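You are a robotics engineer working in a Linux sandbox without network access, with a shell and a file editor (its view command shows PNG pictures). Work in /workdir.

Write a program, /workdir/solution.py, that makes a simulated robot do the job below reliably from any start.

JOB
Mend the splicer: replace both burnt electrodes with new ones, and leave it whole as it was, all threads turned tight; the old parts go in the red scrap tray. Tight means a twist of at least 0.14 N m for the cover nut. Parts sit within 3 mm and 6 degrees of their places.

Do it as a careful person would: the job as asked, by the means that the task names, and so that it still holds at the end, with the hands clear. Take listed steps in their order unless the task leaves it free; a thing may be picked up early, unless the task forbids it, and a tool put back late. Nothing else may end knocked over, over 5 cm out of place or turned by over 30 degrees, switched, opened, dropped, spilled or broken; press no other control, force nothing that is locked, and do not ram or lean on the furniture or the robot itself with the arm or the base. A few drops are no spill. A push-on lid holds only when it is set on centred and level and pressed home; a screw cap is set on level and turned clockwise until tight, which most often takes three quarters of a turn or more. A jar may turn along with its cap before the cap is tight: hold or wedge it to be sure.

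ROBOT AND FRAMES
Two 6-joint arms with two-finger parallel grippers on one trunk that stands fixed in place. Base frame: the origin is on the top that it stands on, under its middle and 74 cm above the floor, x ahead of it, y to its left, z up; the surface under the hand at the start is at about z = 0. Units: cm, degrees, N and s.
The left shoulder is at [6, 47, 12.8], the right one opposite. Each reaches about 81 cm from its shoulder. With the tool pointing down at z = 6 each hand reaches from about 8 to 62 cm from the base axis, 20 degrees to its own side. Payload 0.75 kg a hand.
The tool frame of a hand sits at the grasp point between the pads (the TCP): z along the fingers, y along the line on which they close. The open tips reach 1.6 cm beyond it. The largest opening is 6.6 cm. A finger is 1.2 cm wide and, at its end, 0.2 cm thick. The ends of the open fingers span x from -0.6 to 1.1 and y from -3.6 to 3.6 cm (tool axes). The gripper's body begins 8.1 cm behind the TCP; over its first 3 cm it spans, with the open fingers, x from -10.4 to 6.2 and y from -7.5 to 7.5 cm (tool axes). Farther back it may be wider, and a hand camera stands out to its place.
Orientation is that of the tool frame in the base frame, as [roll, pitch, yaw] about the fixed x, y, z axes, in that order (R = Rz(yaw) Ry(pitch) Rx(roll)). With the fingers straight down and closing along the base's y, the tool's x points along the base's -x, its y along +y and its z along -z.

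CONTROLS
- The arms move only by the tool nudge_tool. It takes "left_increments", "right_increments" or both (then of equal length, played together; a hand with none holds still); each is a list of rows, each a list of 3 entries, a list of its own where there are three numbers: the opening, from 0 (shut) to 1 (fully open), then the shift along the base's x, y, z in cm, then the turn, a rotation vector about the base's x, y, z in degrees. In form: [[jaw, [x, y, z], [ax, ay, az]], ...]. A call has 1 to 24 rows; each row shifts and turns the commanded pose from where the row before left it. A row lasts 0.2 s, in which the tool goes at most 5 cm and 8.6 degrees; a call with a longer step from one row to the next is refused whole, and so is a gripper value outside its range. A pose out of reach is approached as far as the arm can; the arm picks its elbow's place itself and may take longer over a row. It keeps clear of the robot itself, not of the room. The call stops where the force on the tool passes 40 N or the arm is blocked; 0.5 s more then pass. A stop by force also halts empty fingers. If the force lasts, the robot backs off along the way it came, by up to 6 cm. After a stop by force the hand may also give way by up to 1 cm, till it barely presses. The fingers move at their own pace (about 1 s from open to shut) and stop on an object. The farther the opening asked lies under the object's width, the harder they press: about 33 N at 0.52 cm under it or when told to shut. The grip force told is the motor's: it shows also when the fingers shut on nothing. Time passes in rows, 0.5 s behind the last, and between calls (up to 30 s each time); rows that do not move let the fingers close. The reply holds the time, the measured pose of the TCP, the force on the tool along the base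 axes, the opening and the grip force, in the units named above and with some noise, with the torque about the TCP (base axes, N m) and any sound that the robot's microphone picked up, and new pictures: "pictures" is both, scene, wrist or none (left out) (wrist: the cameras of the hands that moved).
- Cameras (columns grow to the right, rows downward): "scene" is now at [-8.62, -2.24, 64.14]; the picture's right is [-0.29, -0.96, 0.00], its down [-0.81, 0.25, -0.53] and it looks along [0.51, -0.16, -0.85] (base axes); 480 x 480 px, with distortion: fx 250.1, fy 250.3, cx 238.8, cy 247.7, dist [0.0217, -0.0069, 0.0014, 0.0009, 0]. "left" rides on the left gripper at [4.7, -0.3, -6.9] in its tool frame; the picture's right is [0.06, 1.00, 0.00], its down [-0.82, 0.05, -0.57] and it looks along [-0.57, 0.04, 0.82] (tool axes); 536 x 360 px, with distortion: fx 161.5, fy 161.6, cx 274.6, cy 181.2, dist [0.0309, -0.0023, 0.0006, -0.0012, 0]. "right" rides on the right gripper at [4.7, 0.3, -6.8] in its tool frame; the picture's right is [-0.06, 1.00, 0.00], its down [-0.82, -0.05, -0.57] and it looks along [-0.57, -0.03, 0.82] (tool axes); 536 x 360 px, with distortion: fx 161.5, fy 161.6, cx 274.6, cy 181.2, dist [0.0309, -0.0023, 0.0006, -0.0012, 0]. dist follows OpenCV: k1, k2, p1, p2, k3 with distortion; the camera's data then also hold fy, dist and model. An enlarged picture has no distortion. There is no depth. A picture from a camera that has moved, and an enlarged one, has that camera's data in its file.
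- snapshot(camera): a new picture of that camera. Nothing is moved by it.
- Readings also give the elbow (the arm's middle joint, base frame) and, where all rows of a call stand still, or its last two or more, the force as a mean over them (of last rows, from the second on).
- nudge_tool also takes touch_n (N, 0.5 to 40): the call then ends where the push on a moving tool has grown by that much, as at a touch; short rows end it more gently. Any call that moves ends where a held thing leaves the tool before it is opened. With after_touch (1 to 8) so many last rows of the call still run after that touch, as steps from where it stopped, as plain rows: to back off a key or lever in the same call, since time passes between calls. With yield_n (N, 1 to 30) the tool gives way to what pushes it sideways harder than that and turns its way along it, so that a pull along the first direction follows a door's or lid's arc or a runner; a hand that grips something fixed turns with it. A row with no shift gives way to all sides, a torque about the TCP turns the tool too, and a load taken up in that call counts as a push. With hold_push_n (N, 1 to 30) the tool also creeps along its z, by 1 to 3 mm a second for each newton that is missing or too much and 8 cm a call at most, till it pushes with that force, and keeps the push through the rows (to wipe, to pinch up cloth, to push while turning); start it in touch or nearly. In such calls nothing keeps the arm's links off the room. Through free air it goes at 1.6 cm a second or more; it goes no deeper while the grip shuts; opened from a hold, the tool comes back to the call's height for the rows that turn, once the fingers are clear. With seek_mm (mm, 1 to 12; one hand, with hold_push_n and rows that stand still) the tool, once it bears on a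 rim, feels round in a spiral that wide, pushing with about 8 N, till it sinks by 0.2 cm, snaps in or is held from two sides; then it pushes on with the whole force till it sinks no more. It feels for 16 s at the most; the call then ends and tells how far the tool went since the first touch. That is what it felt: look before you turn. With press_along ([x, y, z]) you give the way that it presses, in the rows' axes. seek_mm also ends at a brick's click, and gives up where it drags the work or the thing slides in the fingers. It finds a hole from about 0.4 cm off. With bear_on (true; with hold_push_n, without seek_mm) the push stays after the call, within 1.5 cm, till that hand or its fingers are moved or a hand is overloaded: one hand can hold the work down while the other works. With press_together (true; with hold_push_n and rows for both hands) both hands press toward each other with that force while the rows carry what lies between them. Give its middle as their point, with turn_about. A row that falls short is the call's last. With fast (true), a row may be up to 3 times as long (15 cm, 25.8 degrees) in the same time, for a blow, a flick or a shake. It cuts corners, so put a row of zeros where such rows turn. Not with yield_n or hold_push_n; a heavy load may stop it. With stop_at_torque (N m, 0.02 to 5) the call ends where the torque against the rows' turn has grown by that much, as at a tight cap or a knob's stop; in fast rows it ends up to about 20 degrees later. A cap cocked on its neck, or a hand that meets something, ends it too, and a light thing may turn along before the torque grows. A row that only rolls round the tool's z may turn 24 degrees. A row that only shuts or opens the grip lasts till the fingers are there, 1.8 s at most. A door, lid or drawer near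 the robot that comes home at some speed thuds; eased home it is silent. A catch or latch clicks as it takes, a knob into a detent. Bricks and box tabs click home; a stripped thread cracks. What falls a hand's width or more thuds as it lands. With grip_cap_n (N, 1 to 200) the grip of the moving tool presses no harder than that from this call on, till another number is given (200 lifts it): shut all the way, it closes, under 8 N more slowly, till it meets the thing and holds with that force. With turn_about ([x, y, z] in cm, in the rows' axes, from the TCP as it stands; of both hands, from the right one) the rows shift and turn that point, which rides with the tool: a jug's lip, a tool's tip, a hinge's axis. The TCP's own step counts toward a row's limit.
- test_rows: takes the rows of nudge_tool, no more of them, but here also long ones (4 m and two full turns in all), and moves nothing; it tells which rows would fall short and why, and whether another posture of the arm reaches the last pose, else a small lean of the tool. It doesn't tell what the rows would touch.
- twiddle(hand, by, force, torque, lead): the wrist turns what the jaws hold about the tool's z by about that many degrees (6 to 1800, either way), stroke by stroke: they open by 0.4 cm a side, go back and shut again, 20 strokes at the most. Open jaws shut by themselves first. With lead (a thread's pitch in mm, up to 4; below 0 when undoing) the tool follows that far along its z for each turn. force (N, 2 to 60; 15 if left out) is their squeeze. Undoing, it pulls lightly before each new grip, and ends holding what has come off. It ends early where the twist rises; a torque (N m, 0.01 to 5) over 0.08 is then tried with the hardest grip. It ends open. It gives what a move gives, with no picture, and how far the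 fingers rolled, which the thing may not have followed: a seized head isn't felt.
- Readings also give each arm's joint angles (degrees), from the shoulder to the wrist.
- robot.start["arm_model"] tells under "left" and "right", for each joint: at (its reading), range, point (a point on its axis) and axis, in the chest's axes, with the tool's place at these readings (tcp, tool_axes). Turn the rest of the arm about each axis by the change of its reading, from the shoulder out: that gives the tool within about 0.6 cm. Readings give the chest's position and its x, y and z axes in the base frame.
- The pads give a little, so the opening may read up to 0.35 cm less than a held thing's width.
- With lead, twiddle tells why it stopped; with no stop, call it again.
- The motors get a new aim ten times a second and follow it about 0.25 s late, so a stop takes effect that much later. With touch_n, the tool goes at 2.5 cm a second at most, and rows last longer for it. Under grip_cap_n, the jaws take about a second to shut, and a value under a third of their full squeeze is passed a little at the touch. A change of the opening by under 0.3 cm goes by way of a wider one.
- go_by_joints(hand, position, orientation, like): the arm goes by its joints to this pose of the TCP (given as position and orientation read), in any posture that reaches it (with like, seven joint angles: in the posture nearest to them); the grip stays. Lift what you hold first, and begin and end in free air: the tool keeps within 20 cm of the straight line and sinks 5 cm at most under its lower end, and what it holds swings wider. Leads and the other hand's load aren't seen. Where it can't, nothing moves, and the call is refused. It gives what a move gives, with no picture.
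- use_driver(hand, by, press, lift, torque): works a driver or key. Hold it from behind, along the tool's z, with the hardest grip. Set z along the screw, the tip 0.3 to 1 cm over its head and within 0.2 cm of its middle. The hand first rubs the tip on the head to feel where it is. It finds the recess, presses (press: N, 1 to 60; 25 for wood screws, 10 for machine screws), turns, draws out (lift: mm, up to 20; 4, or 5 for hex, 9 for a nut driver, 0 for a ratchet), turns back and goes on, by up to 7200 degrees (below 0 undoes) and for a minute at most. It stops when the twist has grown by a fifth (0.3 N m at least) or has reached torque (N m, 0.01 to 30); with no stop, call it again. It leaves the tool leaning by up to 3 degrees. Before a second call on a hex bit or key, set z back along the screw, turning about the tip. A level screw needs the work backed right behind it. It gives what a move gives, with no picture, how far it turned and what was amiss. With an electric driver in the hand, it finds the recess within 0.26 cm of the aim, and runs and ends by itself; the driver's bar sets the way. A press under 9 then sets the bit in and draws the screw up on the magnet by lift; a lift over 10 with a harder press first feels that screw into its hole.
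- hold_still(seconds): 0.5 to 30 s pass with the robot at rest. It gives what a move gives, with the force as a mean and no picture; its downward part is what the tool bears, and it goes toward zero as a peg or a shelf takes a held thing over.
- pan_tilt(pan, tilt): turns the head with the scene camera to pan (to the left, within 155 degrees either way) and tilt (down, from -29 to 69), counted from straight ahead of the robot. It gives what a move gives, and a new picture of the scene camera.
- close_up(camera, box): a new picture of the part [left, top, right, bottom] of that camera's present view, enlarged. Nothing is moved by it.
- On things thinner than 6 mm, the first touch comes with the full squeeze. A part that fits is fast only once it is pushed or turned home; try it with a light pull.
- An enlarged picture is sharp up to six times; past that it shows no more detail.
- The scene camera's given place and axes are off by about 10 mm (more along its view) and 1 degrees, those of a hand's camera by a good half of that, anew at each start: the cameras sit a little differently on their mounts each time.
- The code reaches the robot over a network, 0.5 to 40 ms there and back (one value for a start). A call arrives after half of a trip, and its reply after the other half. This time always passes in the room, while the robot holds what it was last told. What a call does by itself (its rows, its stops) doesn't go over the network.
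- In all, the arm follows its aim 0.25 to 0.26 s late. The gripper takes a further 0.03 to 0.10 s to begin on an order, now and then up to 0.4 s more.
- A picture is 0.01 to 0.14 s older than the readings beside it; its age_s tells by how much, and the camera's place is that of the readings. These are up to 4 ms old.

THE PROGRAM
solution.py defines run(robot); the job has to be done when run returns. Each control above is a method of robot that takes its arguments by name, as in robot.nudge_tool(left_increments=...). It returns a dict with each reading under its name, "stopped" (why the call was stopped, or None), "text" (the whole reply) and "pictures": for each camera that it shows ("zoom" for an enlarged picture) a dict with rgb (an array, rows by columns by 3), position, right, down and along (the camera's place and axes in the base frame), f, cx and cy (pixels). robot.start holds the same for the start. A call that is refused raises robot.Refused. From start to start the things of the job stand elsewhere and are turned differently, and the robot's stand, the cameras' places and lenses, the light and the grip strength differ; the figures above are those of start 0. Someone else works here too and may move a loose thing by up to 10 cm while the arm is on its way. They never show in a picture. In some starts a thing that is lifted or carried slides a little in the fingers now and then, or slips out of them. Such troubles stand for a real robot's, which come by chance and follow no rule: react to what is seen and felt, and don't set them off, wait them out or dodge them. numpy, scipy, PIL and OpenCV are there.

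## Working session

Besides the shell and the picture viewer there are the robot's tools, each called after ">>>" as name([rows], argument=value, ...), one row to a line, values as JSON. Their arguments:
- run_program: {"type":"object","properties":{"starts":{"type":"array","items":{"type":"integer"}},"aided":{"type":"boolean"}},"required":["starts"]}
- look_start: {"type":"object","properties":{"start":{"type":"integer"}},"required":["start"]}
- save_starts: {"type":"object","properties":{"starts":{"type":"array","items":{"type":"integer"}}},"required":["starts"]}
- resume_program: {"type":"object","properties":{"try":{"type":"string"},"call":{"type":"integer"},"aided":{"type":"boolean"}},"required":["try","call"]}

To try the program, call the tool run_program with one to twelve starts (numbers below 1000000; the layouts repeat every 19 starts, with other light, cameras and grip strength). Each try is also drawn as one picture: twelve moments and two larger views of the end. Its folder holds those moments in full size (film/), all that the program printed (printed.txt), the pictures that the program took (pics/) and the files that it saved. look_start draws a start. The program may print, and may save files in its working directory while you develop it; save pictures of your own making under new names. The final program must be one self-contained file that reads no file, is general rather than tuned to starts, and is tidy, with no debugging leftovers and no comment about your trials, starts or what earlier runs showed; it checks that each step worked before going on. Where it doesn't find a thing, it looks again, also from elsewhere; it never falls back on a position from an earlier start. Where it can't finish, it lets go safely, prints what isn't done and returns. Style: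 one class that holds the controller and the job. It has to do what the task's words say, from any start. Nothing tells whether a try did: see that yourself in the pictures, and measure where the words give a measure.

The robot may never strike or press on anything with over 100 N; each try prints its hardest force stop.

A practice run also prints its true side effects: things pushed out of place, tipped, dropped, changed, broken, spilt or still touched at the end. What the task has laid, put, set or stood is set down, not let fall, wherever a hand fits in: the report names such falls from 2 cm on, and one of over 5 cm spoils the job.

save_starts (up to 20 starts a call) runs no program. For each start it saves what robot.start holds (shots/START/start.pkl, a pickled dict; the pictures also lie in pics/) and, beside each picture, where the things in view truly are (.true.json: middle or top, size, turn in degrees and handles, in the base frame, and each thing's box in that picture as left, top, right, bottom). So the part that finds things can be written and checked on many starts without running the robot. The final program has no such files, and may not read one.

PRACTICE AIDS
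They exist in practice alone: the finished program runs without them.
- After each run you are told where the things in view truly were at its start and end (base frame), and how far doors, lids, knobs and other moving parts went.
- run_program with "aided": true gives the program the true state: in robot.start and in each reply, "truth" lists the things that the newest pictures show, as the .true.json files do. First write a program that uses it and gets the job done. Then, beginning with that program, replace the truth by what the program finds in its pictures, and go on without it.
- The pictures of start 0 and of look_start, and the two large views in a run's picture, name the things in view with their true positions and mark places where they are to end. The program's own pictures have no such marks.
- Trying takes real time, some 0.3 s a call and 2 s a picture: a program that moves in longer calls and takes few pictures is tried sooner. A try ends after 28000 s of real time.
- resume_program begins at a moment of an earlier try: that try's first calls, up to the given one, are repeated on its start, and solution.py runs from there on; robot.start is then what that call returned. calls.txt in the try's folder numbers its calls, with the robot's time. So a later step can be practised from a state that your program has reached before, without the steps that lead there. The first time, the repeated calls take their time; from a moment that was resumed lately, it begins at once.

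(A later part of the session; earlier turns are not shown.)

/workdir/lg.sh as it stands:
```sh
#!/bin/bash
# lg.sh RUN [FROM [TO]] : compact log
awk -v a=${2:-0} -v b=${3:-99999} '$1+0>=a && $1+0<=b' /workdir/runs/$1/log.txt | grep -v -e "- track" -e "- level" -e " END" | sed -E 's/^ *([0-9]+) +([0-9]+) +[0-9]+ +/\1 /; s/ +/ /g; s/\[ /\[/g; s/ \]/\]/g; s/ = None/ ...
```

>>> run_program(starts=[81,82,83,84,85,86,87,88,89,90,91,92])

```text
start 81: the program ran to its end; ended at 1942 s after 1466 calls; force stops 0; side effects: none; picture: runs/046_start81/film.png
truly, at the start (base frame, cm): splicer body middle [17.4, 3.2, 6.3], turned -34.0 degrees; new electrode middle [8.6, -35.0, 0.6], turned 145.0 degrees; new electrode middle [-1.8, -35.9, 0.6], turned 145.0 degrees; wind hood middle [17.5, 3.2, 12.9], turned -34.0 degrees; red scrap tray top [20.0, -19.0, 0.4], turned 3.0 degrees; leaflet middle [41.4, -14.1, 13.3], turned -90.0 degrees; red scrap tray middle [20.0, -19.0, 1.3], turned 3.0 degrees; electrode holder middle [6.0, -23.5, 0.5], turned -90.0 degrees
truly, at the end (base frame, cm): splicer body middle [17.4, 3.2, 6.3], turned -34.0 degrees; wind hood middle [17.5, 3.3, 12.9], turned -34.0 degrees; burnt electrode middle [22.3, -16.4, 1.0], turned 57.0 degrees; burnt electrode middle [20.5, -20.8, 1.0], turned -146.0 degrees; red scrap tray top [20.0, -19.0, 0.4], turned 3.0 degrees; leaflet middle [41.4, -14.1, 13.3], turned -90.0 degrees
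SB 137 the left arm was stopped: stopped in row 15 (left hand): the held thin
SB 639 the right arm was stopped: stopped in row 8 (right hand): the held thi
SB 726 the first new electrode is not where it was
SB 806 the right arm was stopped: stopped in row 16 (right hand): the held th
The first cover nut is tight at 0.21 N m.
The second cover nut is tight at 0.21 N m.

start 82: the program ran to its end; ended at 1416 s after 1094 calls; force stops 0; side effects: mend nut is still touched; picture: runs/046_start82/film.png
truly, at the start (base frame, cm): splicer body middle [16.7, -5.4, 6.3], turned -101.0 degrees; new electrode middle [-2.5, -30.0, 0.6], turned -141.0 degrees; new electrode middle [11.6, -21.4, 0.6], turned -16.0 degrees; wind hood middle [16.8, -5.4, 12.9], turned -101.0 degrees; red scrap tray top [19.5, -27.0, 0.4], turned -90.0 degrees; red scrap tray middle [19.5, -27.0, 1.3], turned -90.0 degrees; electrode holder middle [6.0, -23.5, 0.5], turned -90.0 degrees; leaflet middle [43.7, -0.7, 13.3], turned -90.0 degrees
truly, at the end (base frame, cm): splicer body middle [16.7, -5.4, 6.3], turned -101.0 degrees; electrode cover middle [14.1, -4.9, 10.9], turned -101.0 degrees; electrode cover middle [19.4, -5.9, 10.9], turned -101.0 degrees; mirror bridge middle [33.0, -47.8, 0.5], turned -88.0 degrees; cover nut middle [30.0, -54.5, 0.9], turned -130.0 degrees; cover nut middle [44.9, -47.2, 5.2], turned 38.0 degrees; wind hood middle [36.1, -34.3, 2.9], turned -178.0 degrees; burnt electrode middle [19.9, -24.2, 1.0], turned 118.0 degrees; burnt electrode middle [18.8, -29.3, 1.0], turned 59.0 degrees; red scrap tray top [19.5, -26.9, 0.4], turned -90.0 degrees; red scrap tray middle [19.5, -26.9, 1.3], turned -90.0 degrees
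SB 728 the first cover nut is not where it was
SB 790 the first cover nut is not seen in the fingers
SB 813 the first cover nut is not seen in the fingers
SB 836 the first cover nut is not seen in the fingers
SB 859 the first cover nut is not seen in the fingers
SB 882 the first cover nut is not seen in the fingers
SB 905 the first cover nut is not seen in the fingers
SB 928 the first cover nut is not seen in the fingers
SB 951 the first cover nut is not seen in the fingers
SB 974 the first cover nut is not seen in the fingers
SB 997 the first cover nut is not seen in the fingers
SB 1020 the first cover nut is not seen in the fingers
SB 1043 the first cover nut is not seen in the fingers
SB 1066 the first cover nut is not seen in the fingers
Stopped: the first cover nut is not seen in the fingers. Not done: put back the first cover nut, put back the second cover nut, put back the mirror bridge, put back the wind hood, take the hands away.
SB 1071 the first cover nut is not seen in the fingers
~~~~~~~~~~~~~~~~~~~~~~~~~~~~~~~~~~~~~~~^^^^^^^^^^^^^^^^^^
  File "solution.py", line 1888, in g
    try: r = f(self, *a, **k)
             ~^^^^^^^^^^^^^^^
  File "solution.py", line 1570, in set_down
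    if not self.check_hold(arm, view, item) or apart(before, where(carrier)) > 2.5:
           ~~~~~~~~~~~~~~~^^^^^^^^^^^^^^^^^
  File "solution.py", line 1891, in g
    if _S.setbacks > MAXSET: log('SETBACK in', text, ':', e); raise SystemError('too many setbacks')
                                                              ^^^^^^^^^^^^^^^^^^^^^^^^^^^^^^^^^^^^^^
SystemError: too many setbacks

start 83: the program ran to its end; ended at 1525 s after 1100 calls; force stops 0; side effects: none; picture: runs/046_start83/film.png
truly, at the start (base frame, cm): splicer body middle [19.3, -8.9, 6.3], turned -107.0 degrees; new electrode middle [-0.5, -35.5, 0.6], turned 75.0 degrees; new electrode middle [1.4, -23.5, 0.6], turned 175.0 degrees; wind hood middle [19.4, -9.0, 12.9], turned -107.0 degrees; red scrap tray top [19.5, -32.0, 0.4], turned -90.0 degrees; red scrap tray middle [19.5, -32.0, 1.3], turned -90.0 degrees; leaflet middle [47.2, -11.9, 13.3], turned -94.0 degrees; electrode holder middle [6.0, -28.5, 0.5], turned -90.0 degrees
truly, at the end (base frame, cm): splicer body middle [19.3, -9.0, 6.3], turned -108.0 degrees; wind hood middle [19.4, -9.1, 12.9], turned -108.0 degrees; burnt electrode middle [20.1, -35.2, 1.0], turned 120.0 degrees; burnt electrode middle [18.8, -31.3, 1.0], turned 60.0 degrees; red scrap tray top [19.5, -32.0, 0.4], turned -90.0 degrees; red scrap tray middle [19.5, -32.0, 1.3], turned -90.0 degrees; leaflet middle [47.2, -11.9, 13.3], turned -94.0 degrees
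SB 520 the fingers met something on their way to the first new electrode
The first cover nut is tight at 0.17 N m.
The second cover nut is tight at 0.20 N m.

start 84: the program ran to its end; ended at 1584 s after 1195 calls; force stops 0; side effects: none; picture: runs/046_start84/film.png
truly, at the start (base frame, cm): splicer body middle [16.4, 4.7, 6.3], turned -81.0 degrees; new electrode middle [7.5, -10.9, 0.6], turned 175.0 degrees; new electrode middle [7.5, -31.8, 0.6], turned 51.0 degrees; wind hood middle [16.5, 4.7, 12.9], turned -81.0 degrees; red scrap tray top [19.5, -27.0, 0.4], turned -90.0 degrees; leaflet middle [41.8, -15.6, 13.3], turned -86.0 degrees; red scrap tray middle [19.5, -27.0, 1.3], turned -90.0 degrees; electrode holder middle [6.0, -23.5, 0.5], turned -90.0 degrees
truly, at the end (base frame, cm): splicer body middle [16.4, 4.7, 6.3], turned -81.0 degrees; wind hood middle [16.5, 4.7, 12.9], turned -80.0 degrees; burnt electrode middle [19.3, -30.6, 1.0], turned -121.0 degrees; burnt electrode middle [20.4, -26.5, 1.0], turned 59.0 degrees; red scrap tray top [19.5, -27.0, 0.4], turned -90.0 degrees; leaflet middle [41.8, -15.6, 13.3], turned -86.0 degrees; red scrap tray middle [19.5, -27.0, 1.3], turned -90.0 degrees
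SB 438 the fingers did not get hold of the first burnt electrode
SB 746 the first electrode cover does not go into its seat
The first cover nut is tight at 0.22 N m.
The second cover nut is tight at 0.26 N m.

start 85: the program ran to its end; ended at 1644 s after 1178 calls; force stops 0; side effects: none; picture: runs/046_start85/film.png
truly, at the start (base frame, cm): splicer body middle [17.5, -4.4, 6.3], turned -58.0 degrees; new electrode middle [4.2, -31.1, 0.6], turned -97.0 degrees; new electrode middle [-1.5, -22.6, 0.6], turned 115.0 degrees; wind hood middle [17.5, -4.3, 12.9], turned -58.0 degrees; red scrap tray top [19.0, -22.1, 0.4], turned 167.0 degrees; leaflet middle [46.7, -10.6, 13.3], turned -83.0 degrees; red scrap tray middle [19.0, -22.1, 1.3], turned 167.0 degrees; electrode holder middle [6.0, -23.5, 0.5], turned -90.0 degrees
truly, at the end (base frame, cm): splicer body middle [17.5, -4.4, 6.3], turned -59.0 degrees; wind hood middle [17.5, -4.3, 12.9], turned -59.0 degrees; burnt electrode middle [16.4, -21.8, 1.0], turned -42.0 degrees; burnt electrode middle [20.9, -23.3, 1.0], turned 47.0 degrees; red scrap tray top [19.0, -22.1, 0.4], turned 167.0 degrees; red scrap tray middle [19.0, -22.1, 1.3], turned 167.0 degrees
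SB 459 a place is out of the right arm's reach
The first cover nut is tight at 0.20 N m.
The second cover nut is tight at 0.20 N m.

start 86: the program ran to its end; ended at 1685 s after 1128 calls; force stops 0; side effects: none; picture: runs/046_start86/film.png
truly, at the start (base frame, cm): splicer body middle [23.4, 8.4, 6.3], turned 90.0 degrees; new electrode middle [32.4, 25.3, 0.6], turned -78.0 degrees; new electrode middle [6.1, 7.6, 0.6], turned 162.0 degrees; wind hood middle [23.3, 8.4, 12.9], turned 90.0 degrees; red scrap tray top [10.5, 27.0, 0.4], turned 90.0 degrees; electrode holder middle [24.0, 23.5, 0.5], turned 90.0 degrees; red scrap tray middle [10.5, 27.0, 1.3], turned 90.0 degrees
truly, at the end (base frame, cm): splicer body middle [23.6, 8.8, 6.3], turned 93.0 degrees; new electrode middle [25.4, 8.9, 10.6], turned 93.0 degrees; wind hood middle [23.5, 8.8, 12.9], turned 93.0 degrees; burnt electrode middle [9.9, 23.2, 1.0], turned -121.0 degrees; burnt electrode middle [11.9, 27.7, 1.0], turned -29.0 degrees; red scrap tray top [10.5, 26.9, 0.4], turned 90.0 degrees; electrode holder middle [24.0, 23.5, 0.5], turned 90.0 degrees; red scrap tray middle [10.5, 26.9, 1.3], turned 90.0 degrees
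SB 513 the first new electrode is not where it was
The first cover nut is tight at 0.21 N m.
The second cover nut is tight at 0.26 N m.

start 87: the program ran to its end; ended at 1526 s after 1126 calls; force stops 0; side effects: none; picture: runs/046_start87/film.png
truly, at the start (base frame, cm): splicer body middle [14.2, -5.8, 6.3], turned -97.0 degrees; new electrode middle [5.7, -26.3, 0.6], turned 141.0 degrees; new electrode middle [-3.7, -9.8, 0.6], turned -63.0 degrees; wind hood middle [14.3, -5.8, 12.9], turned -97.0 degrees; red scrap tray top [14.5, -22.0, 0.4], turned -90.0 degrees
truly, at the end (base frame, cm): splicer body middle [14.3, -6.0, 6.3], turned -98.0 degrees; wind hood middle [14.4, -6.0, 12.9], turned -98.0 degrees; burnt electrode middle [15.8, -24.3, 1.0], turned -179.0 degrees; burnt electrode middle [13.1, -23.9, 1.0], turned 1.0 degrees; red scrap tray top [14.5, -21.9, 0.4], turned -90.0 degrees
The first cover nut is tight at 0.20 N m.
The second cover nut is tight at 0.18 N m.

start 88: the program ran to its end; ended at 3382 s after 2502 calls; force stops 0; side effects: none; picture: runs/046_start88/film.png
truly, at the start (base frame, cm): splicer body middle [41.1, -13.4, 6.3], turned 101.0 degrees; new electrode middle [40.5, 10.7, 0.6], turned -1.0 degrees; new electrode middle [48.2, 9.7, 0.6], turned 50.0 degrees; wind hood middle [41.0, -13.5, 12.9], turned 101.0 degrees; red scrap tray top [35.5, 22.0, 0.4], turned 90.0 degrees; leaflet middle [17.4, -14.3, 13.3], turned 86.0 degrees; red scrap tray middle [35.5, 22.0, 1.3], turned 90.0 degrees; electrode holder middle [49.0, 18.5, 0.5], turned 90.0 degrees
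truly, at the end (base frame, cm): splicer body middle [40.8, -13.3, 6.3], turned 104.0 degrees; new electrode middle [42.5, -12.9, 10.6], turned 104.0 degrees; new electrode middle [38.9, -13.8, 10.6], turned -79.0 degrees; wind hood middle [40.7, -13.3, 12.9], turned 104.0 degrees; burnt electrode middle [35.4, 19.1, 1.0], turned -87.0 degrees; burnt electrode middle [36.5, 23.6, 1.0], turned -63.0 degrees; red scrap tray top [35.5, 22.0, 0.4], turned 90.0 degrees; red scrap tray middle [35.5, 22.0, 1.3], turned 90.0 degrees; leaflet middle [17.4, -14.2, 13.3], turned 86.0 degrees
SB 487 there is no way to take the second burnt electrode to its place
SB 796 the first new electrode does not go into its seat
SB 976 there is no free way for the left arm
SB 1051 there is no way to take the second new electrode to its place
SB 1114 there is no way to take the second new electrode to its place
SB 1177 there is no way to take the second new electrode to its place
SB 1355 there is no way to take the second new electrode to its place
SB 1479 there is no way to take the second new electrode to its place
SB 1639 there is no way to take the second new electrode to its place
SB 1787 the second new electrode is not where it was
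The first cover nut is tight at 0.20 N m.
The second cover nut is tight at 0.23 N m.

start 89: the program ran to its end; ended at 1530 s after 1189 calls; force stops 0; side effects: none; picture: runs/046_start89/film.png
truly, at the start (base frame, cm): splicer body middle [20.6, 5.6, 6.3], turned -81.0 degrees; new electrode middle [8.6, -8.2, 0.6], turned -4.0 degrees; new electrode middle [25.9, -25.8, 0.6], turned -52.0 degrees; wind hood middle [20.7, 5.6, 12.9], turned -81.0 degrees; red scrap tray top [18.9, -13.2, 0.4], turned -160.0 degrees; leaflet middle [48.6, -12.7, 13.3], turned -87.0 degrees; red scrap tray middle [18.9, -13.2, 1.3], turned -160.0 degrees; electrode holder middle [6.0, -23.5, 0.5], turned -90.0 degrees
truly, at the end (base frame, cm): splicer body middle [20.5, 5.6, 6.3], turned -81.0 degrees; new electrode middle [18.8, 5.4, 10.6], turned -83.0 degrees; wind hood middle [20.6, 5.6, 12.9], turned -81.0 degrees; burnt electrode middle [21.8, -13.4, 1.0], turned 141.0 degrees; burnt electrode middle [15.9, -14.8, 1.0], turned 170.0 degrees; red scrap tray top [18.9, -13.1, 0.4], turned -160.0 degrees; leaflet middle [48.6, -12.7, 13.3], turned -87.0 degrees
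SB 138 the left arm was stopped: stopped in row 12 (left hand): the held thin
SB 166 there is no way to take the mirror bridge to its place
SB 192 there is no way to take the mirror bridge to its place
The first cover nut is tight at 0.17 N m.
The second cover nut is tight at 0.21 N m.

start 90: the program ran to its end; ended at 1432 s after 1026 calls; force stops 0; side effects: none; picture: runs/046_start90/film.png
truly, at the start (base frame, cm): splicer body middle [17.5, -4.0, 6.3], turned -106.0 degrees; new electrode middle [11.1, -30.6, 0.6], turned -115.0 degrees; new electrode middle [2.6, -14.0, 0.6], turned 47.0 degrees; wind hood middle [17.6, -4.0, 12.9], turned -106.0 degrees; red scrap tray top [19.5, -27.0, 0.4], turned -90.0 degrees; leaflet middle [44.2, -3.7, 13.3], turned -108.0 degrees; red scrap tray middle [19.5, -27.0, 1.3], turned -90.0 degrees; electrode holder middle [6.0, -23.5, 0.5], turned -90.0 degrees
truly, at the end (base frame, cm): splicer body middle [17.5, -4.1, 6.3], turned -106.0 degrees; wind hood middle [17.6, -4.1, 12.9], turned -107.0 degrees; burnt electrode middle [21.4, -24.5, 1.0], turned -150.0 degrees; burnt electrode middle [18.9, -29.1, 1.0], turned 60.0 degrees; red scrap tray top [19.5, -27.0, 0.4], turned -90.0 degrees; red scrap tray middle [19.5, -27.0, 1.3], turned -90.0 degrees
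The first cover nut is tight at 0.18 N m.
The second cover nut is tight at 0.21 N m.

start 91: the program ran to its end; ended at 1364 s after 992 calls; force stops 0; side effects: none; picture: runs/046_start91/film.png
truly, at the start (base frame, cm): splicer body middle [21.1, -2.4, 6.3], turned 144.0 degrees; new electrode middle [30.3, 33.8, 0.6], turned -155.0 degrees; new electrode middle [31.6, 24.7, 0.6], turned -6.0 degrees; wind hood middle [21.1, -2.4, 12.9], turned 144.0 degrees; red scrap tray top [10.5, 27.0, 0.4], turned 90.0 degrees; electrode holder middle [24.0, 23.5, 0.5], turned 90.0 degrees; red scrap tray middle [10.5, 27.0, 1.3], turned 90.0 degrees
truly, at the end (base frame, cm): splicer body middle [21.0, -2.4, 6.3], turned 145.0 degrees; new electrode middle [22.0, -1.0, 10.6], turned 145.0 degrees; new electrode middle [19.9, -4.1, 10.6], turned -34.0 degrees; wind hood middle [20.9, -2.5, 12.9], turned 145.0 degrees; burnt electrode middle [10.9, 28.4, 1.0], turned 88.0 degrees; burnt electrode middle [9.5, 24.2, 1.0], turned 90.0 degrees; red scrap tray top [10.5, 26.9, 0.4], turned 90.0 degrees; electrode holder middle [24.0, 23.5, 0.5], turned 90.0 degrees; red scrap tray middle [10.5, 26.9, 1.3], turned 90.0 degrees
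The first cover nut is tight at 0.20 N m.
The second cover nut is tight at 0.21 N m.

start 92: the program ran to its end; ended at 1870 s after 1417 calls; force stops 0; side effects: none; picture: runs/046_start92/film.png
truly, at the start (base frame, cm): splicer body middle [19.1, -13.3, 6.3], turned 60.0 degrees; new electrode middle [2.2, 9.3, 0.6], turned 27.0 degrees; new electrode middle [13.5, 3.0, 0.6], turned 81.0 degrees; wind hood middle [19.0, -13.3, 12.9], turned 60.0 degrees; red scrap tray top [5.5, 22.0, 0.4], turned 90.0 degrees; electrode holder middle [19.0, 18.5, 0.5], turned 90.0 degrees
truly, at the end (base frame, cm): splicer body middle [19.1, -13.3, 6.3], turned 59.0 degrees; wind hood middle [19.0, -13.3, 12.9], turned 59.0 degrees; burnt electrode middle [3.6, 24.0, 1.0], turned 150.0 degrees; burnt electrode middle [5.4, 19.5, 1.0], turned 180.0 degrees; red scrap tray top [5.5, 21.9, 0.4], turned 90.0 degrees
SB 554 the right hand did not get to where it was sent
SB 804 the first new electrode is not where it was
The first cover nut is tight at 0.23 N m.
The second cover nut is tight at 0.20 N m.
```

```bash
cd /workdir; for s in 81 82 83 84 85 86 87 88 89 90 91 92; do tail -1 runs/046_start$s/log.txt | cut -c1-20; done; W=200 ./lg.sh 046_start82 715 815 | cut -c1-200 | head -90
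```

```text
1466 1942 2815  END 
1094 1416 2297  END 
1100 1525 2132  END 
1195 1584 2318  END 
1178 1644 2326  END 
1128 1685 2421  END 
1126 1526 2187  END 
2502 3382 5668  END 
1189 1530 2187  END 
1026 1432 2028  END 
 992 1364 1925  END 
1417 1870 2640  END 
715 < put = True 
715 ===== 14 put back the first cover nut
715 > move first cover nut splicer
719 match v125 splicer q 0.89 d 1.0 [15.8 -4.29 10.4 0.21 0.78 -101.01] shift [0.15 0.18 -0.07]
720 chart v126
722 - plan first cover nut splicer = 
722 > pick first cover nut
725 - travel right [45.41 -45.65 5.18 -0.1 0.06 -90.2] 
726 match v127 first cover nut q 0.95 d 2.0 [44.99 -45.96 0. 0.24 0.13 178.79] shift [-0.41 -0. 0.54]
728 match v128 first cover nut q 0.16 d 2.0 [44.86 -45.72 -0.08 0.23 0.15 178.76] shift [-0.13 0.23 -0.08]
728 SETBACK in pick first cover nut : the first cover nut is not where it was
728 > recover first cover nut
729 > survey [6]
733 > find None splicer [15.66 -4.47 10.47] 14
735 < find = True on None [16.01 -4.32 10. -0. -0. -101.03]
735 > find None scrap tray [18.13 -25.94 0.43] 14
737 < find = True on None [18.64 -25.94 0. 0. 0. -89.99]
737 > find None el holder [4.63 -22.07 0.12] 14
739 < find = True on None [4.95 -22.41 0. -0. -0. -90.11]
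739 > find None wind hood [36.07 -33.9 0.02] 14
741 < find = True on None [35.31 -33.23 -0.52 -0.83 0.38 -178.]
741 > find None mirror bridge [33.08 -48.93 0.08] 14
743 < find = True on None [32.08 -47.66 -0.28 -0.07 0.38 -87.79]
743 > find None second cover nut [30.02 -54.91 0.01] 14
745 < find = True on None [29.04 -53.45 -0.45 -0.41 0.11 89.51]
745 > retrieve first cover nut False
745 > leads first cover nut
746 match v142 splicer q 0.88 d 1.8 [15.81 -4.29 10.39 0.24 0.77 -101.] shift [-0.2 0.03 0.39]
747 chart v143
747 < leads = [1.8 2.7 1.7] | [38.7 -51.6 0.] 
751 > find right first cover nut [44.99 -45.96 0.] 13.00 [45. -46. 0.] (0.8, 0.3, 0.8, 12.0)
764 < find = True on None [39.82 -53.36 1.85 -48.65 -173.3 -0.08]
764 < retrieve = True 
770 - plan first cover nut splicer = 
770 > pick first cover nut
773 - travel right [41.77 -53.94 5.22 3.47 23.82 -16.11] 
774 match v157 first cover nut q 0.97 d 0.6 [40.09 -53.53 1.61 -48.31 -173.08 -0.56] shift [0.27 -0.17 -0.25]
776 match v158 first cover nut q 1.00 d 0.0 [40.07 -53.53 1.59 -49.12 -173.02 -0.41] shift [-0.02 -0. -0.02]
779 - settle right [40.58 -53.68 1.58 3.49 23.82 -16.45] calls 3 err [-0.08 -0.02 0.01]
783 - lower right [40.07 -53.53 0.39 3.49 23.82 -16.45] 0.50 = -0.03 calls 4 err [0.02 0.07 0.06]
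783 - settle right [40.07 -53.53 0.39 3.49 23.82 -16.45] calls 0 err [0.02 0.07 0.06]
785 - shut right first cover nut g2.1 w 2.03 tw -0.02 q5 2.0 lag -0.17 z 1.68
786 < pick = True 
786 > put first cover nut
786 > set_down first cover nut 
789 - travel right [45.05 -48.2 4.92 32.48 -33.27 85.37] 
790 match v159 first cover nut q 0.39 d 0.3 [45.02 -49.7 5.35 -87.32 86.36 56.17] shift [0.02 -0.07 -0.1]
790 SETBACK in check_hold right v159 first cover nut : the first cover nut is not seen in the fingers
790 > recover first cover nut
791 > survey [6]
796 > find None splicer [16.01 -4.32 10.] 14
798 < find = True on None [16. -4.32 10. -0. -0. -101.02]
798 > find None scrap tray [18.64 -25.94 0.] 14
800 < find = True on None [18.63 -25.94 0. 0. 0. -89.99]
800 > find None el holder [4.95 -22.41 0.] 14
802 < find = True on None [4.94 -22.41 0. -0. -0. -90.01]
802 > find None wind hood [36.07 -33.9 0.02] 14
804 < find = True on None [35.3 -33.23 -0.52 -0.85 0.38 -178.]
804 > find None mirror bridge [33.08 -48.93 0.08] 14
806 < find = True on None [32.08 -47.66 -0.28 -0.07 0.4 -87.81]
806 > find None second cover nut [30.02 -54.91 0.01] 14
808 < find = True on None [29.04 -53.46 -0.47 -0.42 0.1 88.04]
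809 - plan first cover nut None = 
809 > put first cover nut
809 > set_down first cover nut 
812 - travel right [45.06 -48.2 4.93 32.53 -33.11 85.2] 
813 match v173 first cover nut q 0.33 d 0.3 [44.9 -49.53 5.35 -86.76 86.95 56.27] shift [0.02 -0.07 -0.1]
813 SETBACK in check_hold right v173 first cover nut : the first cover nut is not seen in the fingers
813 > recover first cover nut
814 > survey [6]
```

View /workdir/runs/046_start82/film.png

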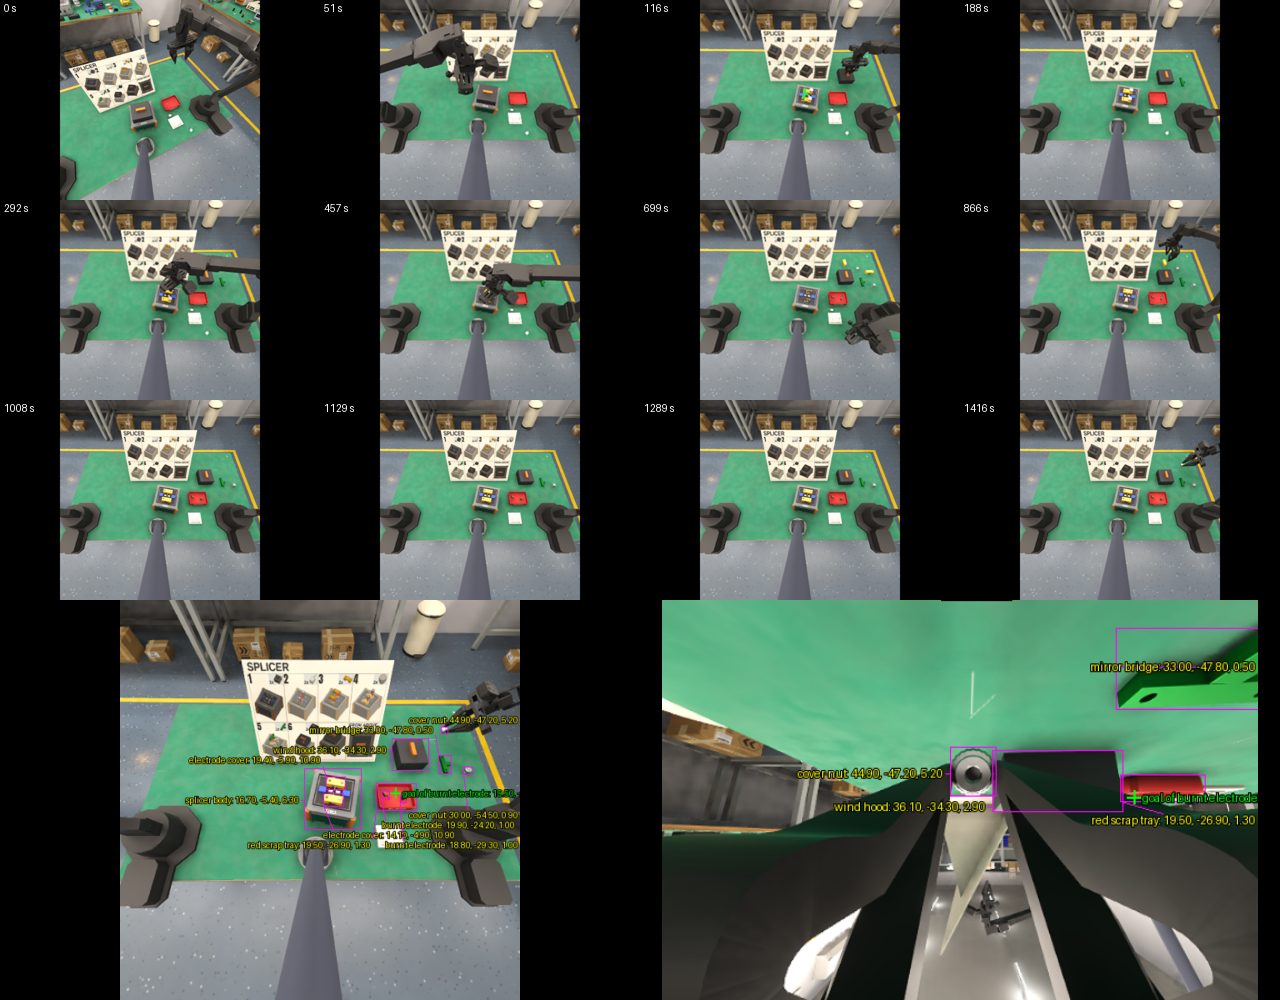

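```bash
cd /workdir && cat show.py | head -50; python3 show.py 046_start82 127 128 157 158 159 173 c=3 w=420
```

```text
import sys
from lib import *
def offline_job():
    class R: start=pickle.load(open('/workdir/shots/0/start.pkl','rb')); Refused=Exception
    job=SplicerRepair.__new__(SplicerRepair); job.synchronise=lambda arm: None; job.__init__(R); return job
def restore(job,v):
    names={t.name:t for t in job.things}
    for t in job.things:
        if t.name in v.state:
            on,T,W=v.state[t.name]
            if on in ('left','right'):
                arm=[a for a in job.arms if a.name==on][0]; arm.T=W@inv(T); t.on=arm
            else: t.on=on and names[on]
            t.T=T
        elif t.on is None: t.T=None
    return names
def fits(run):
    out=[]
    with open(f'{run}/v/fits.pkl','rb') as f:
        try:
            while 1: out.append(pickle.load(f))
        except EOFError: pass
    return out
def fresh(stem='m'):
    k=len(glob.glob('/workdir/pics/*'))
    return f'/workdir/pics/{stem}{k}.png'
if __name__=='__main__':
    job=offline_job(); ims=[]; cols=2; w=None
    for spec in sys.argv[1:]:
        if spec.startswith('c='): cols=int(spec[2:]); continue
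        if spec.startswith('w='): w=int(spec[2:]); continue
        if spec.startswith('0') and '_' in spec: run='/workdir/runs/'+spec; F=fits(run); continue
        raw=spec.endswith('r'); n=int(spec.rstrip('r'))
        v=load(f'{run}/v/{n:03d}.pkl'); names=restore(job,v); im=v.rgb.astype(np.uint8)
        mine=[f for f in F if f[0]==n]; best={}
        for f in mine:
            if f[1] not in best or f[6]>=best[f[1]][6]: best[f[1]]=f
        for _,name,prior,spread,loose,T,q in ([] if raw else best.values()):
            r=job.match(v,names[name],prior,spread,loose and names[loose]); im=draw(v,r,1,im)
            print(n,name,spread,'was %.2f now %.2f'%(q,r.quality),six(r.T),len(r.good) if hasattr(r,'good') else 0)
            if r.quality>.5 and names[name].T is not None: names[name].T=inv(where(names[name].on))@r.T
        cv2.putText(im,str(n),(5,20),0,.6,(255,255,0),2); ims.append(im)
    out=fresh(); sheet(ims,min(cols,len(ims)),out,w); print(out)
127 first cover nut (1.0, 0.4, 0.8, 4.0) was 0.95 now 0.93 [ 45.   -45.96  -0.01   0.21   0.2  178.66] 0
128 first cover nut (0.2, 0.2, 0.7, 1.5) was 0.16 now 0.00 [ 44.86 -45.72  -0.08   0.23   0.15 178.77] 0
157 first cover nut (0.5, 0.5, 8.0, 8.0) was 0.97 now 0.97 [  40.09  -53.53    1.61  -48.2  -173.12   -0.55] 0
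158 first cover nut (0.5, 0.5, 8.0, 8.0) was 1.00 now 1.00 [  40.07  -53.53    1.59  -49.08 -173.02   -0.55] 0
159 first cover nut (0.2, 0.25, 0.7, 2.0) was 0.39 now 0.39 [ 44.99 -49.66   5.36 -87.26  86.41  56.13] 0
173 first cover nut (0.2, 0.25, 0.7, 2.0) was 0.33 now 0.44 [ 44.87 -49.51   5.37 -86.63  87.07  56.2 ] 0
/workdir/pics/m36.png
```

View /workdir/pics/m36.png

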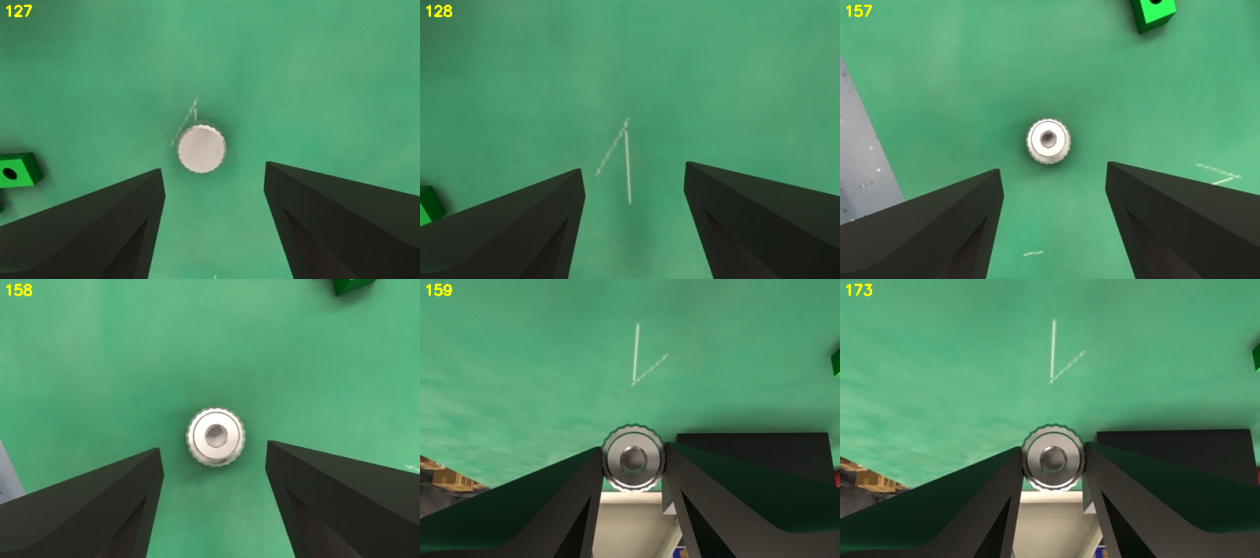

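```bash
cd /workdir && grep -E "SETBACK|- plan|=====|< retrieve|< find = True on None \[(2|3|4)\.|STOP" runs/046_start88/log.txt | sed -n '18,80p' | cut -c1-210
```

```text
 448  562  823   - plan second burnt electrode scrap tray = way(left cost 85.3 grasp [  0.    0.    0.8   0.  -40.    0. ] to scrap tray [  3.  -1.   0.   0.   0. 180.]) 
 487  578  850   SETBACK in plan second burnt electrode scrap tray : there is no way to take the second burnt electrode to its place
 528  628  963    < retrieve = True 
 542  635  973   - plan second burnt electrode scrap tray = way(left cost 84.3 grasp [  0.    0.    0.8   0.  -40.    0. ] to scrap tray [  3.  -1.   0.   0.   0. 180.]) 
 574  680 1028  ===== 10 fit the first new electrode
 590  689 1047   - plan first new electrode splicer = way(left cost 101.3 grasp [  -0.    -0.     0.6   -0.1   -0.1 -105. ] to None [18. 20.  0.  0.  0. 90.]) 
 642  750 1130   - plan first new electrode splicer = way(left cost 75.3 grasp [  0.    0.    0.8  61.6  -0.  169.1] to splicer [0. 3. 0. 0. 0. 0.]) 
 676  795 1179   - plan first new electrode splicer = way(left cost 141.5 grasp [  -0.2   -0.2    1.4 -159.6    1.5  -81.9] to None [  24.   20.    1.   -1. -126.   -1.]) 
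 709  831 1231   - plan first new electrode splicer = way(left cost 85.6 grasp [ -0.   -0.    0.6  -0.1  -0.  -75. ] to None [18. 20.  0.  0.  0. 90.]) 
 752  876 1284   - plan first new electrode splicer = way(left cost 74.1 grasp [  0.    0.    0.8  61.6  -0.  169.1] to splicer [0. 3. 0. 0. 0. 0.]) 
 796  942 1359      SETBACK in slide_in left first new electrode  : the first new electrode does not go into its seat
 833  951 1501   - plan first new electrode None = way(left cost 2.6 grasp [  -0.2   -0.1    0.6  -58.9   -0.8 -169.8] to None [21. 17.  0.  0.  0. 90.]) 
 863 1026 1549   - plan first new electrode splicer = way(left cost 73.2 grasp [  0.    0.    0.8  61.6  -0.  169.1] to splicer [0. 3. 0. 0. 0. 0.]) 
 905 1088 1625  ===== 11 fit the second new electrode
 918 1093 1640   - plan second new electrode splicer = way(left cost 98.1 grasp [-0.   0.   0.3  0.  -0.  90. ] to None [ 21.  20.   0.  -0.  -0. -90.]) 
 960 1138 1696   - plan second new electrode splicer = way(left cost 83.5 grasp [  0.    0.    0.8   0.  -40.    0. ] to splicer [  0.  -3.   0.   0.   0. 180.]) 
 976 1163 1719     SETBACK in travel left [ 43.39 -12.49  14.51 -26.17 -33.66 -71.21] : there is no free way for the left arm
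1010 1174 1873   - plan second new electrode None = way(left cost 2.7 grasp [ -0.1  -0.1   0.8  -0.3 -39.8   0.5] to None [ 21.  17.   0.  -0.  -0. -90.]) 
1051 1257 1920   SETBACK in plan second new electrode splicer : there is no way to take the second new electrode to its place
1089 1318 2042    < retrieve = True 
1114 1326 2061   SETBACK in plan second new electrode splicer : there is no way to take the second new electrode to its place
1152 1389 2186    < retrieve = True 
1177 1396 2208   SETBACK in plan second new electrode splicer : there is no way to take the second new electrode to its place
1330 1654 2649    < retrieve = True 
1355 1672 2670   SETBACK in plan second new electrode splicer : there is no way to take the second new electrode to its place
1455 1841 3100    < retrieve = True 
1479 1894 3114   SETBACK in plan second new electrode splicer : there is no way to take the second new electrode to its place
1615 2111 3679    < retrieve = True 
1639 2170 3696   SETBACK in plan second new electrode splicer : there is no way to take the second new electrode to its place
1774 2441 4245    < retrieve = True 
1782 2441 4250   - plan second new electrode splicer = way(right cost 24.1 grasp [ -0.   -0.1   0.3 -11.9  -9.2 -74.6] to None [ 39. -58.   0.   0.   0.   0.]) 
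1787 2454 4260    SETBACK in pick way(right cost 24.1 grasp [ -0.   -0.1   0.3 -11.9  -9.2 -74.6] to None [ 39. -58.   0.   0.   0.   0.]) second new electrode : the second new electrode is not where it was
1995 2680 4660    < retrieve = True 
2006 2688 4671   - plan second new electrode splicer = way(left cost 91.3 grasp [-0.  -0.   0.3 -0.1  0.1 90. ] to None [ 39.  11.   0.  -0.  -0. -90.]) 
2046 2729 4723   - plan second new electrode splicer = way(right cost 73.5 grasp [  0.    0.    0.8  61.6  -0.  169.1] to splicer [  0.  -3.   0.   0.   0. 180.]) 
2080 2777 4782  ===== 12 put back the first electrode cover
2087 2786 4794   - plan first electrode cover splicer = way(right cost 1.6 grasp [  0.    0.    0.4   0.    0.  -90. ] to splicer [0. 3. 0. 0. 0. 0.]) 
2130 2845 4868  ===== 13 put back the second electrode cover
2136 2850 4875   - plan second electrode cover splicer = way(right cost 6.5 grasp [ 0.   0.   0.4  0.   0.  90. ] to splicer [  0.  -3.   0.   0.   0. 180.]) 
2179 2902 4939  ===== 14 put back the first cover nut
2185 2906 4945   - plan first cover nut splicer = way(right cost 2.6 grasp [-0.3  0.   0.7  0.   0.   0. ] to splicer [2. 3. 2. 0. 0. 0.]) 
2298 3089 5227       STOP stopped in row 4 (right hand): the torque grew by the amount asked; the commanded pose is now the measured one
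2311 3099 5246  ===== 15 put back the second cover nut
2318 3108 5257   - plan second cover nut splicer = way(right cost 6.4 grasp [-0.3  0.   0.7  0.   0.   0. ] to splicer [ 2. -3.  2.  0.  0.  0.]) 
2411 3267 5510  ===== 16 put back the mirror bridge
2418 3273 5520   - plan mirror bridge splicer = way(right cost 2.5 grasp [ -1.    0.    0.2   0.    0.  -90. ] to splicer [0. 0. 2. 0. 0. 0.]) 
2451 3310 5572  ===== 17 put back the wind hood
2457 3315 5579   - plan wind hood splicer = way(right cost 2.8 grasp [0.  0.  4.7 0.  0.  0. ] to splicer [  0.   0.   0.   0.   0. 180.]) 
2500 3377 5663  ===== 18 take the hands away
```

```bash
cd /workdir && grep -E "SETBACK|- plan|=====|< retrieve|> find (left|right)|< find|STOP|SOUND" runs/046_start89/log.txt | awk '$1>125 && $1<300' | grep -v "on None .* 0. *0\. " | cut -c1-210; echo; W=200 ./lg.sh 046_start85 450 460;  echo; W=200 ./lg.sh 046_start92 540 555; echo;  W=200 ./lg.sh 046_start83 500 521; echo; W=200 ./lg.sh 046_start84 425 439;  W=200 ./lg.sh 046_start84 722 747
```

```text
 137  180  384     STOP stopped in row 12 (left hand): the held thing left the tool; the commanded pose is now the measured one
 137  180  384     SOUND heard thud
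 138  181  384     SETBACK in follow left (23, 6) : the left arm was stopped: stopped in row 12 (left hand): the held thing left the tool; the commanded pose is now the measured one
 151  192  408     < find = True on None [  5.84 -23.1    0.    -0.    -0.   -90.77]
 153  192  412     < find = True on None [  8.64  -8.82  -0.    -0.25   0.01 175.03]
 155  192  417     < find = True on None [ 24.93 -26.19  -0.02  -0.2    0.03 125.97]
 157  192  421     < find = True on None [ 21.73  25.92  -0.84   0.52  -0.19 -90.89]
 164  210  432     > find left mirror bridge [16.84 18.02  0.  ] 7.38 [16.8 18.   0. ] (0.8, 0.3, 0.8, 12.0)
 166  210  437     < find = True on None [ 17.19  16.86  -0.3   -0.05   0.13 -75.58]
 166  210  437    < retrieve = True 
 166  210  437   SETBACK in plan mirror bridge None : there is no way to take the mirror bridge to its place
 178  223  465     < find = True on None [  5.84 -23.1    0.    -0.    -0.   -90.78]
 180  223  470     < find = True on None [  8.64  -8.82  -0.    -0.24   0.01 175.03]
 182  223  474     < find = True on None [ 24.93 -26.19  -0.01  -0.19   0.05 125.95]
 184  223  478     < find = True on None [ 21.73  25.92  -0.84   0.52  -0.19 -90.89]
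 190  240  489     > find left mirror bridge [16.84 18.21 -0.3 ] 13.00 [16.8 18.2 -0.3] (0.8, 0.3, 0.8, 12.0)
 192  240  494     < find = True on None [ 17.21  16.86  -0.35  -0.     0.05 -75.5 ]
 192  240  494    < retrieve = True 
 192  240  495   SETBACK in plan mirror bridge None : there is no way to take the mirror bridge to its place
 204  254  521     < find = True on None [  5.83 -23.03   0.    -0.    -0.   -91.24]
 206  254  525     < find = True on None [  8.64  -8.82  -0.    -0.25   0.01 175.03]
 208  254  529     < find = True on None [ 24.93 -26.19  -0.02  -0.2    0.04 125.95]
 210  254  532     < find = True on None [ 21.73  25.92  -0.84   0.53  -0.19 -90.89]
 216  269  545     > find left mirror bridge [20.7   6.92 11.7 ] 13.00 [20.7  6.9 11.7] (0.8, 0.3, 0.8, 12.0)
 219  269  553     < find = True on None [  16.97   16.88    0.59  142.78 -109.56   -0.05]
 219  269  553    < retrieve = True 
 221  269  555   - plan mirror bridge None = way(left cost 62.2 grasp [ -0.3   0.    0.3 179.   -0.  -18.8] to None [   3.   20.    1. -127.  127.    0.]) 
 252  310  596    > find left mirror bridge [ 2.93 19.78  0.48] 5
 254  310  602    < find = True on None [  2.92  19.96  -0.27   0.44   0.2  -89.36]
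 255  310  607  ===== 4 take off the first cover nut
 262  324  619   - plan first cover nut None = way(left cost 2.9 grasp [-0.3  0.   0.7  0.   0.   0. ] to None [ 33.  23.   0.  -0.  -0. -90.]) 

451 - shut right first burnt el g1.6 w 1.52 tw -0.02 q5 -45.6 lag 0.00 z 12.92
453 < pick = True 
453 > put first burnt el
453 > set_down first burnt el 
456 - travel right [19.02 -22.69 6.34 0.06 -0.07 -43.35] 
457 match v103 scrap tray q 0.48 d 1.3 [17.74 -19.94 -0.13 -0.34 0.12 -105.69] shift [-0.75 -0.46 -0.13]
457 > find right scrap tray [18.49 -19.48 0.] 13
459 < find = True on None [18.62 -21.73 0.44 0.77 -0.17 164.11]
459 match v103 first burnt el q 0.81 d 0.4 [19.15 -22.52 5.46 -0.1 0.33 137.22] shift [0.05 -0.06 -0.09]
459 - check_hold right v103 first burnt el = True held [0.05 -0.01 0.92 -1.96 -0.33 179.2]
459 SETBACK in set_down first burnt el : a place is out of the right arm's reach
459 > recover first burnt el
460 > survey [11]

540 match v109 splicer q 0.94 d 0.3 [20.29 -14.64 10. -0.13 -0.35 61.16] shift [-0.33 -0.12 0.02]
540 match v109 second burnt el q 0.98 d 0.1 [22.61 -15.97 10.08 -0.02 -0.15 -118.41] shift [-0. -0.02 0.06]
542 match v110 splicer q 0.91 d 0.1 [20.25 -14.66 9.98 -0.16 0.13 61.31] shift [0.01 -0.01 -0.03]
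542 match v110 second burnt el q 0.93 d 0.1 [22.6 -15.97 10.03 -0.06 -0.15 -119.03] shift [-0.02 -0.01 -0.01]
543 - settle right [22.6 -15.97 12.18 -0. 0. 60.97] calls 1 err [-0.07 0.03 -0.02]
547 - lower right [22.6 -15.97 10.88 -0. 0. 60.97] 0.50 = 0.03 calls 4 err [0.07 0.07 -0.02]
547 - settle right [22.6 -15.97 10.88 -0. 0. 60.97] calls 0 err [0.07 0.07 -0.02]
549 - shut right second burnt el g1.6 w 1.51 tw 0.00 q5 3.0 lag 0.00 z 12.51
551 < pick = True 
551 > put second burnt el
551 > set_down second burnt el 
554 SETBACK in follow right (22, 6) : the right hand did not get to where it was sent
554 > recover second burnt el
555 > survey [11]

506 - plan first new el splicer = 
506 > pick first new el
510 - travel right [0.18 -33.34 5.36 -16.6 21.48 73.78] 
511 match v107 el holder q 0.00 d 0.0 [5.54 -28.18 0. -0. -0. -90.67] shift [0. 0. 0.]
511 match v107 first new el q 0.96 d 0.3 [0.07 -35.72 -0.03 -0.31 -0.33 -104.82] shift [0.43 -0.32 -0.02]
513 match v108 first new el q 0.94 d 0.1 [0.08 -35.74 -0.04 -0.5 -0.46 -105.09] shift [0.01 -0.02 -0.01]
514 - settle right [0.22 -35.21 1.98 -16.33 21.31 73.65] calls 1 err [-0.1 -0.05 0.02]
520 - lower right [0.08 -35.74 0.81 -16.33 21.31 73.65] 0.50 = 0.67 calls 6 err [-0.54 -0.62 -1.24]
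520 SETBACK in pick first new el : the fingers met something on their way to the first new el
520 > recover first new el
521 > survey [10]

426 - travel right [19.65 5.62 16. -0.52 -0.31 -78.39] 
427 match v100 splicer q 0.90 d 0.5 [16.96 4.91 9.99 0.06 0.6 -76.7] shift [-0.07 -0.1 -0.04]
427 match v100 first burnt el q 0.94 d 1.0 [19.64 5.55 10.14 -0.05 0.7 -76.47] shift [0.02 0.14 0.05]
429 match v101 splicer q 0.85 d 1.1 [17.06 4.78 9.94 0.6 -0.07 -76.08] shift [0.05 -0.08 -0.03]
429 match v101 first burnt el q 0.80 d 0.1 [19.64 5.47 10.06 -0.07 0.44 -75.62] shift [-0.01 -0. -0.07]
430 - settle right [19.64 5.47 12.21 -0. 0. -75.62] calls 1 err [-0.08 0.03 -0.04]
434 - lower right [19.64 5.47 10.91 -0. 0. -75.62] 0.50 = 0.23 calls 4 err [-0.04 0.04 -0.04]
436 - settle right [19.64 5.47 11.14 -0. 0. -75.62] calls 2 err [0.05 -0.01 -0.11]
438 SETBACK in shut right first burnt el g1.6 : the fingers did not get hold of the first burnt el
438 > recover first burnt el
723 - travel left [18.93 5.97 14.43 -0.27 0.43 15.68] 
724 match v163 splicer q 0.90 d 4.7 [16.41 4.5 10.29 -0.1 0.16 -78.78] shift [-0. -0.72 0.68]
724 match v163 first el cover q 0.98 d 0.5 [18.92 6.06 14.17 -0.22 0.44 -73.89] shift [-0.01 0.05 -0.12]
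724 - check_hold left v163 first el cover = True held [0. -0.08 0.44 -0.46 -0.7 89.59]
726 match v164 first el cover q 0.96 d 0.0 [19.17 4.94 13.41 0.23 0.3 -78.51] shift [-0. -0. -0.]
726 - check_hold left v164 first el cover = True held [0. -0.08 0.44 -0.4 -0.79 89.61]
726 match v164 splicer q 0.92 d 0.1 [16.38 4.49 10.28 0.08 -0. -78.75] shift [-0.04 -0. -0.]
726 > slide_in left first el cover 
728 - settle left [18.95 5. 13.62 -0.67 -0.38 10.86] [0.22 0.01 2.04] 0.06 0.20 calls 2 err [-0.05 -0.01 0.15]
738 - lower left [18.95 5. 10.02 -0.67 -0.38 10.86] 0.32 = 0.94 calls 10 err [0.02 0.04 -0.95]
746 SETBACK in slide_in left first el cover : the first el cover does not go into its seat
746 > recover first el cover
747 > survey [8]
```

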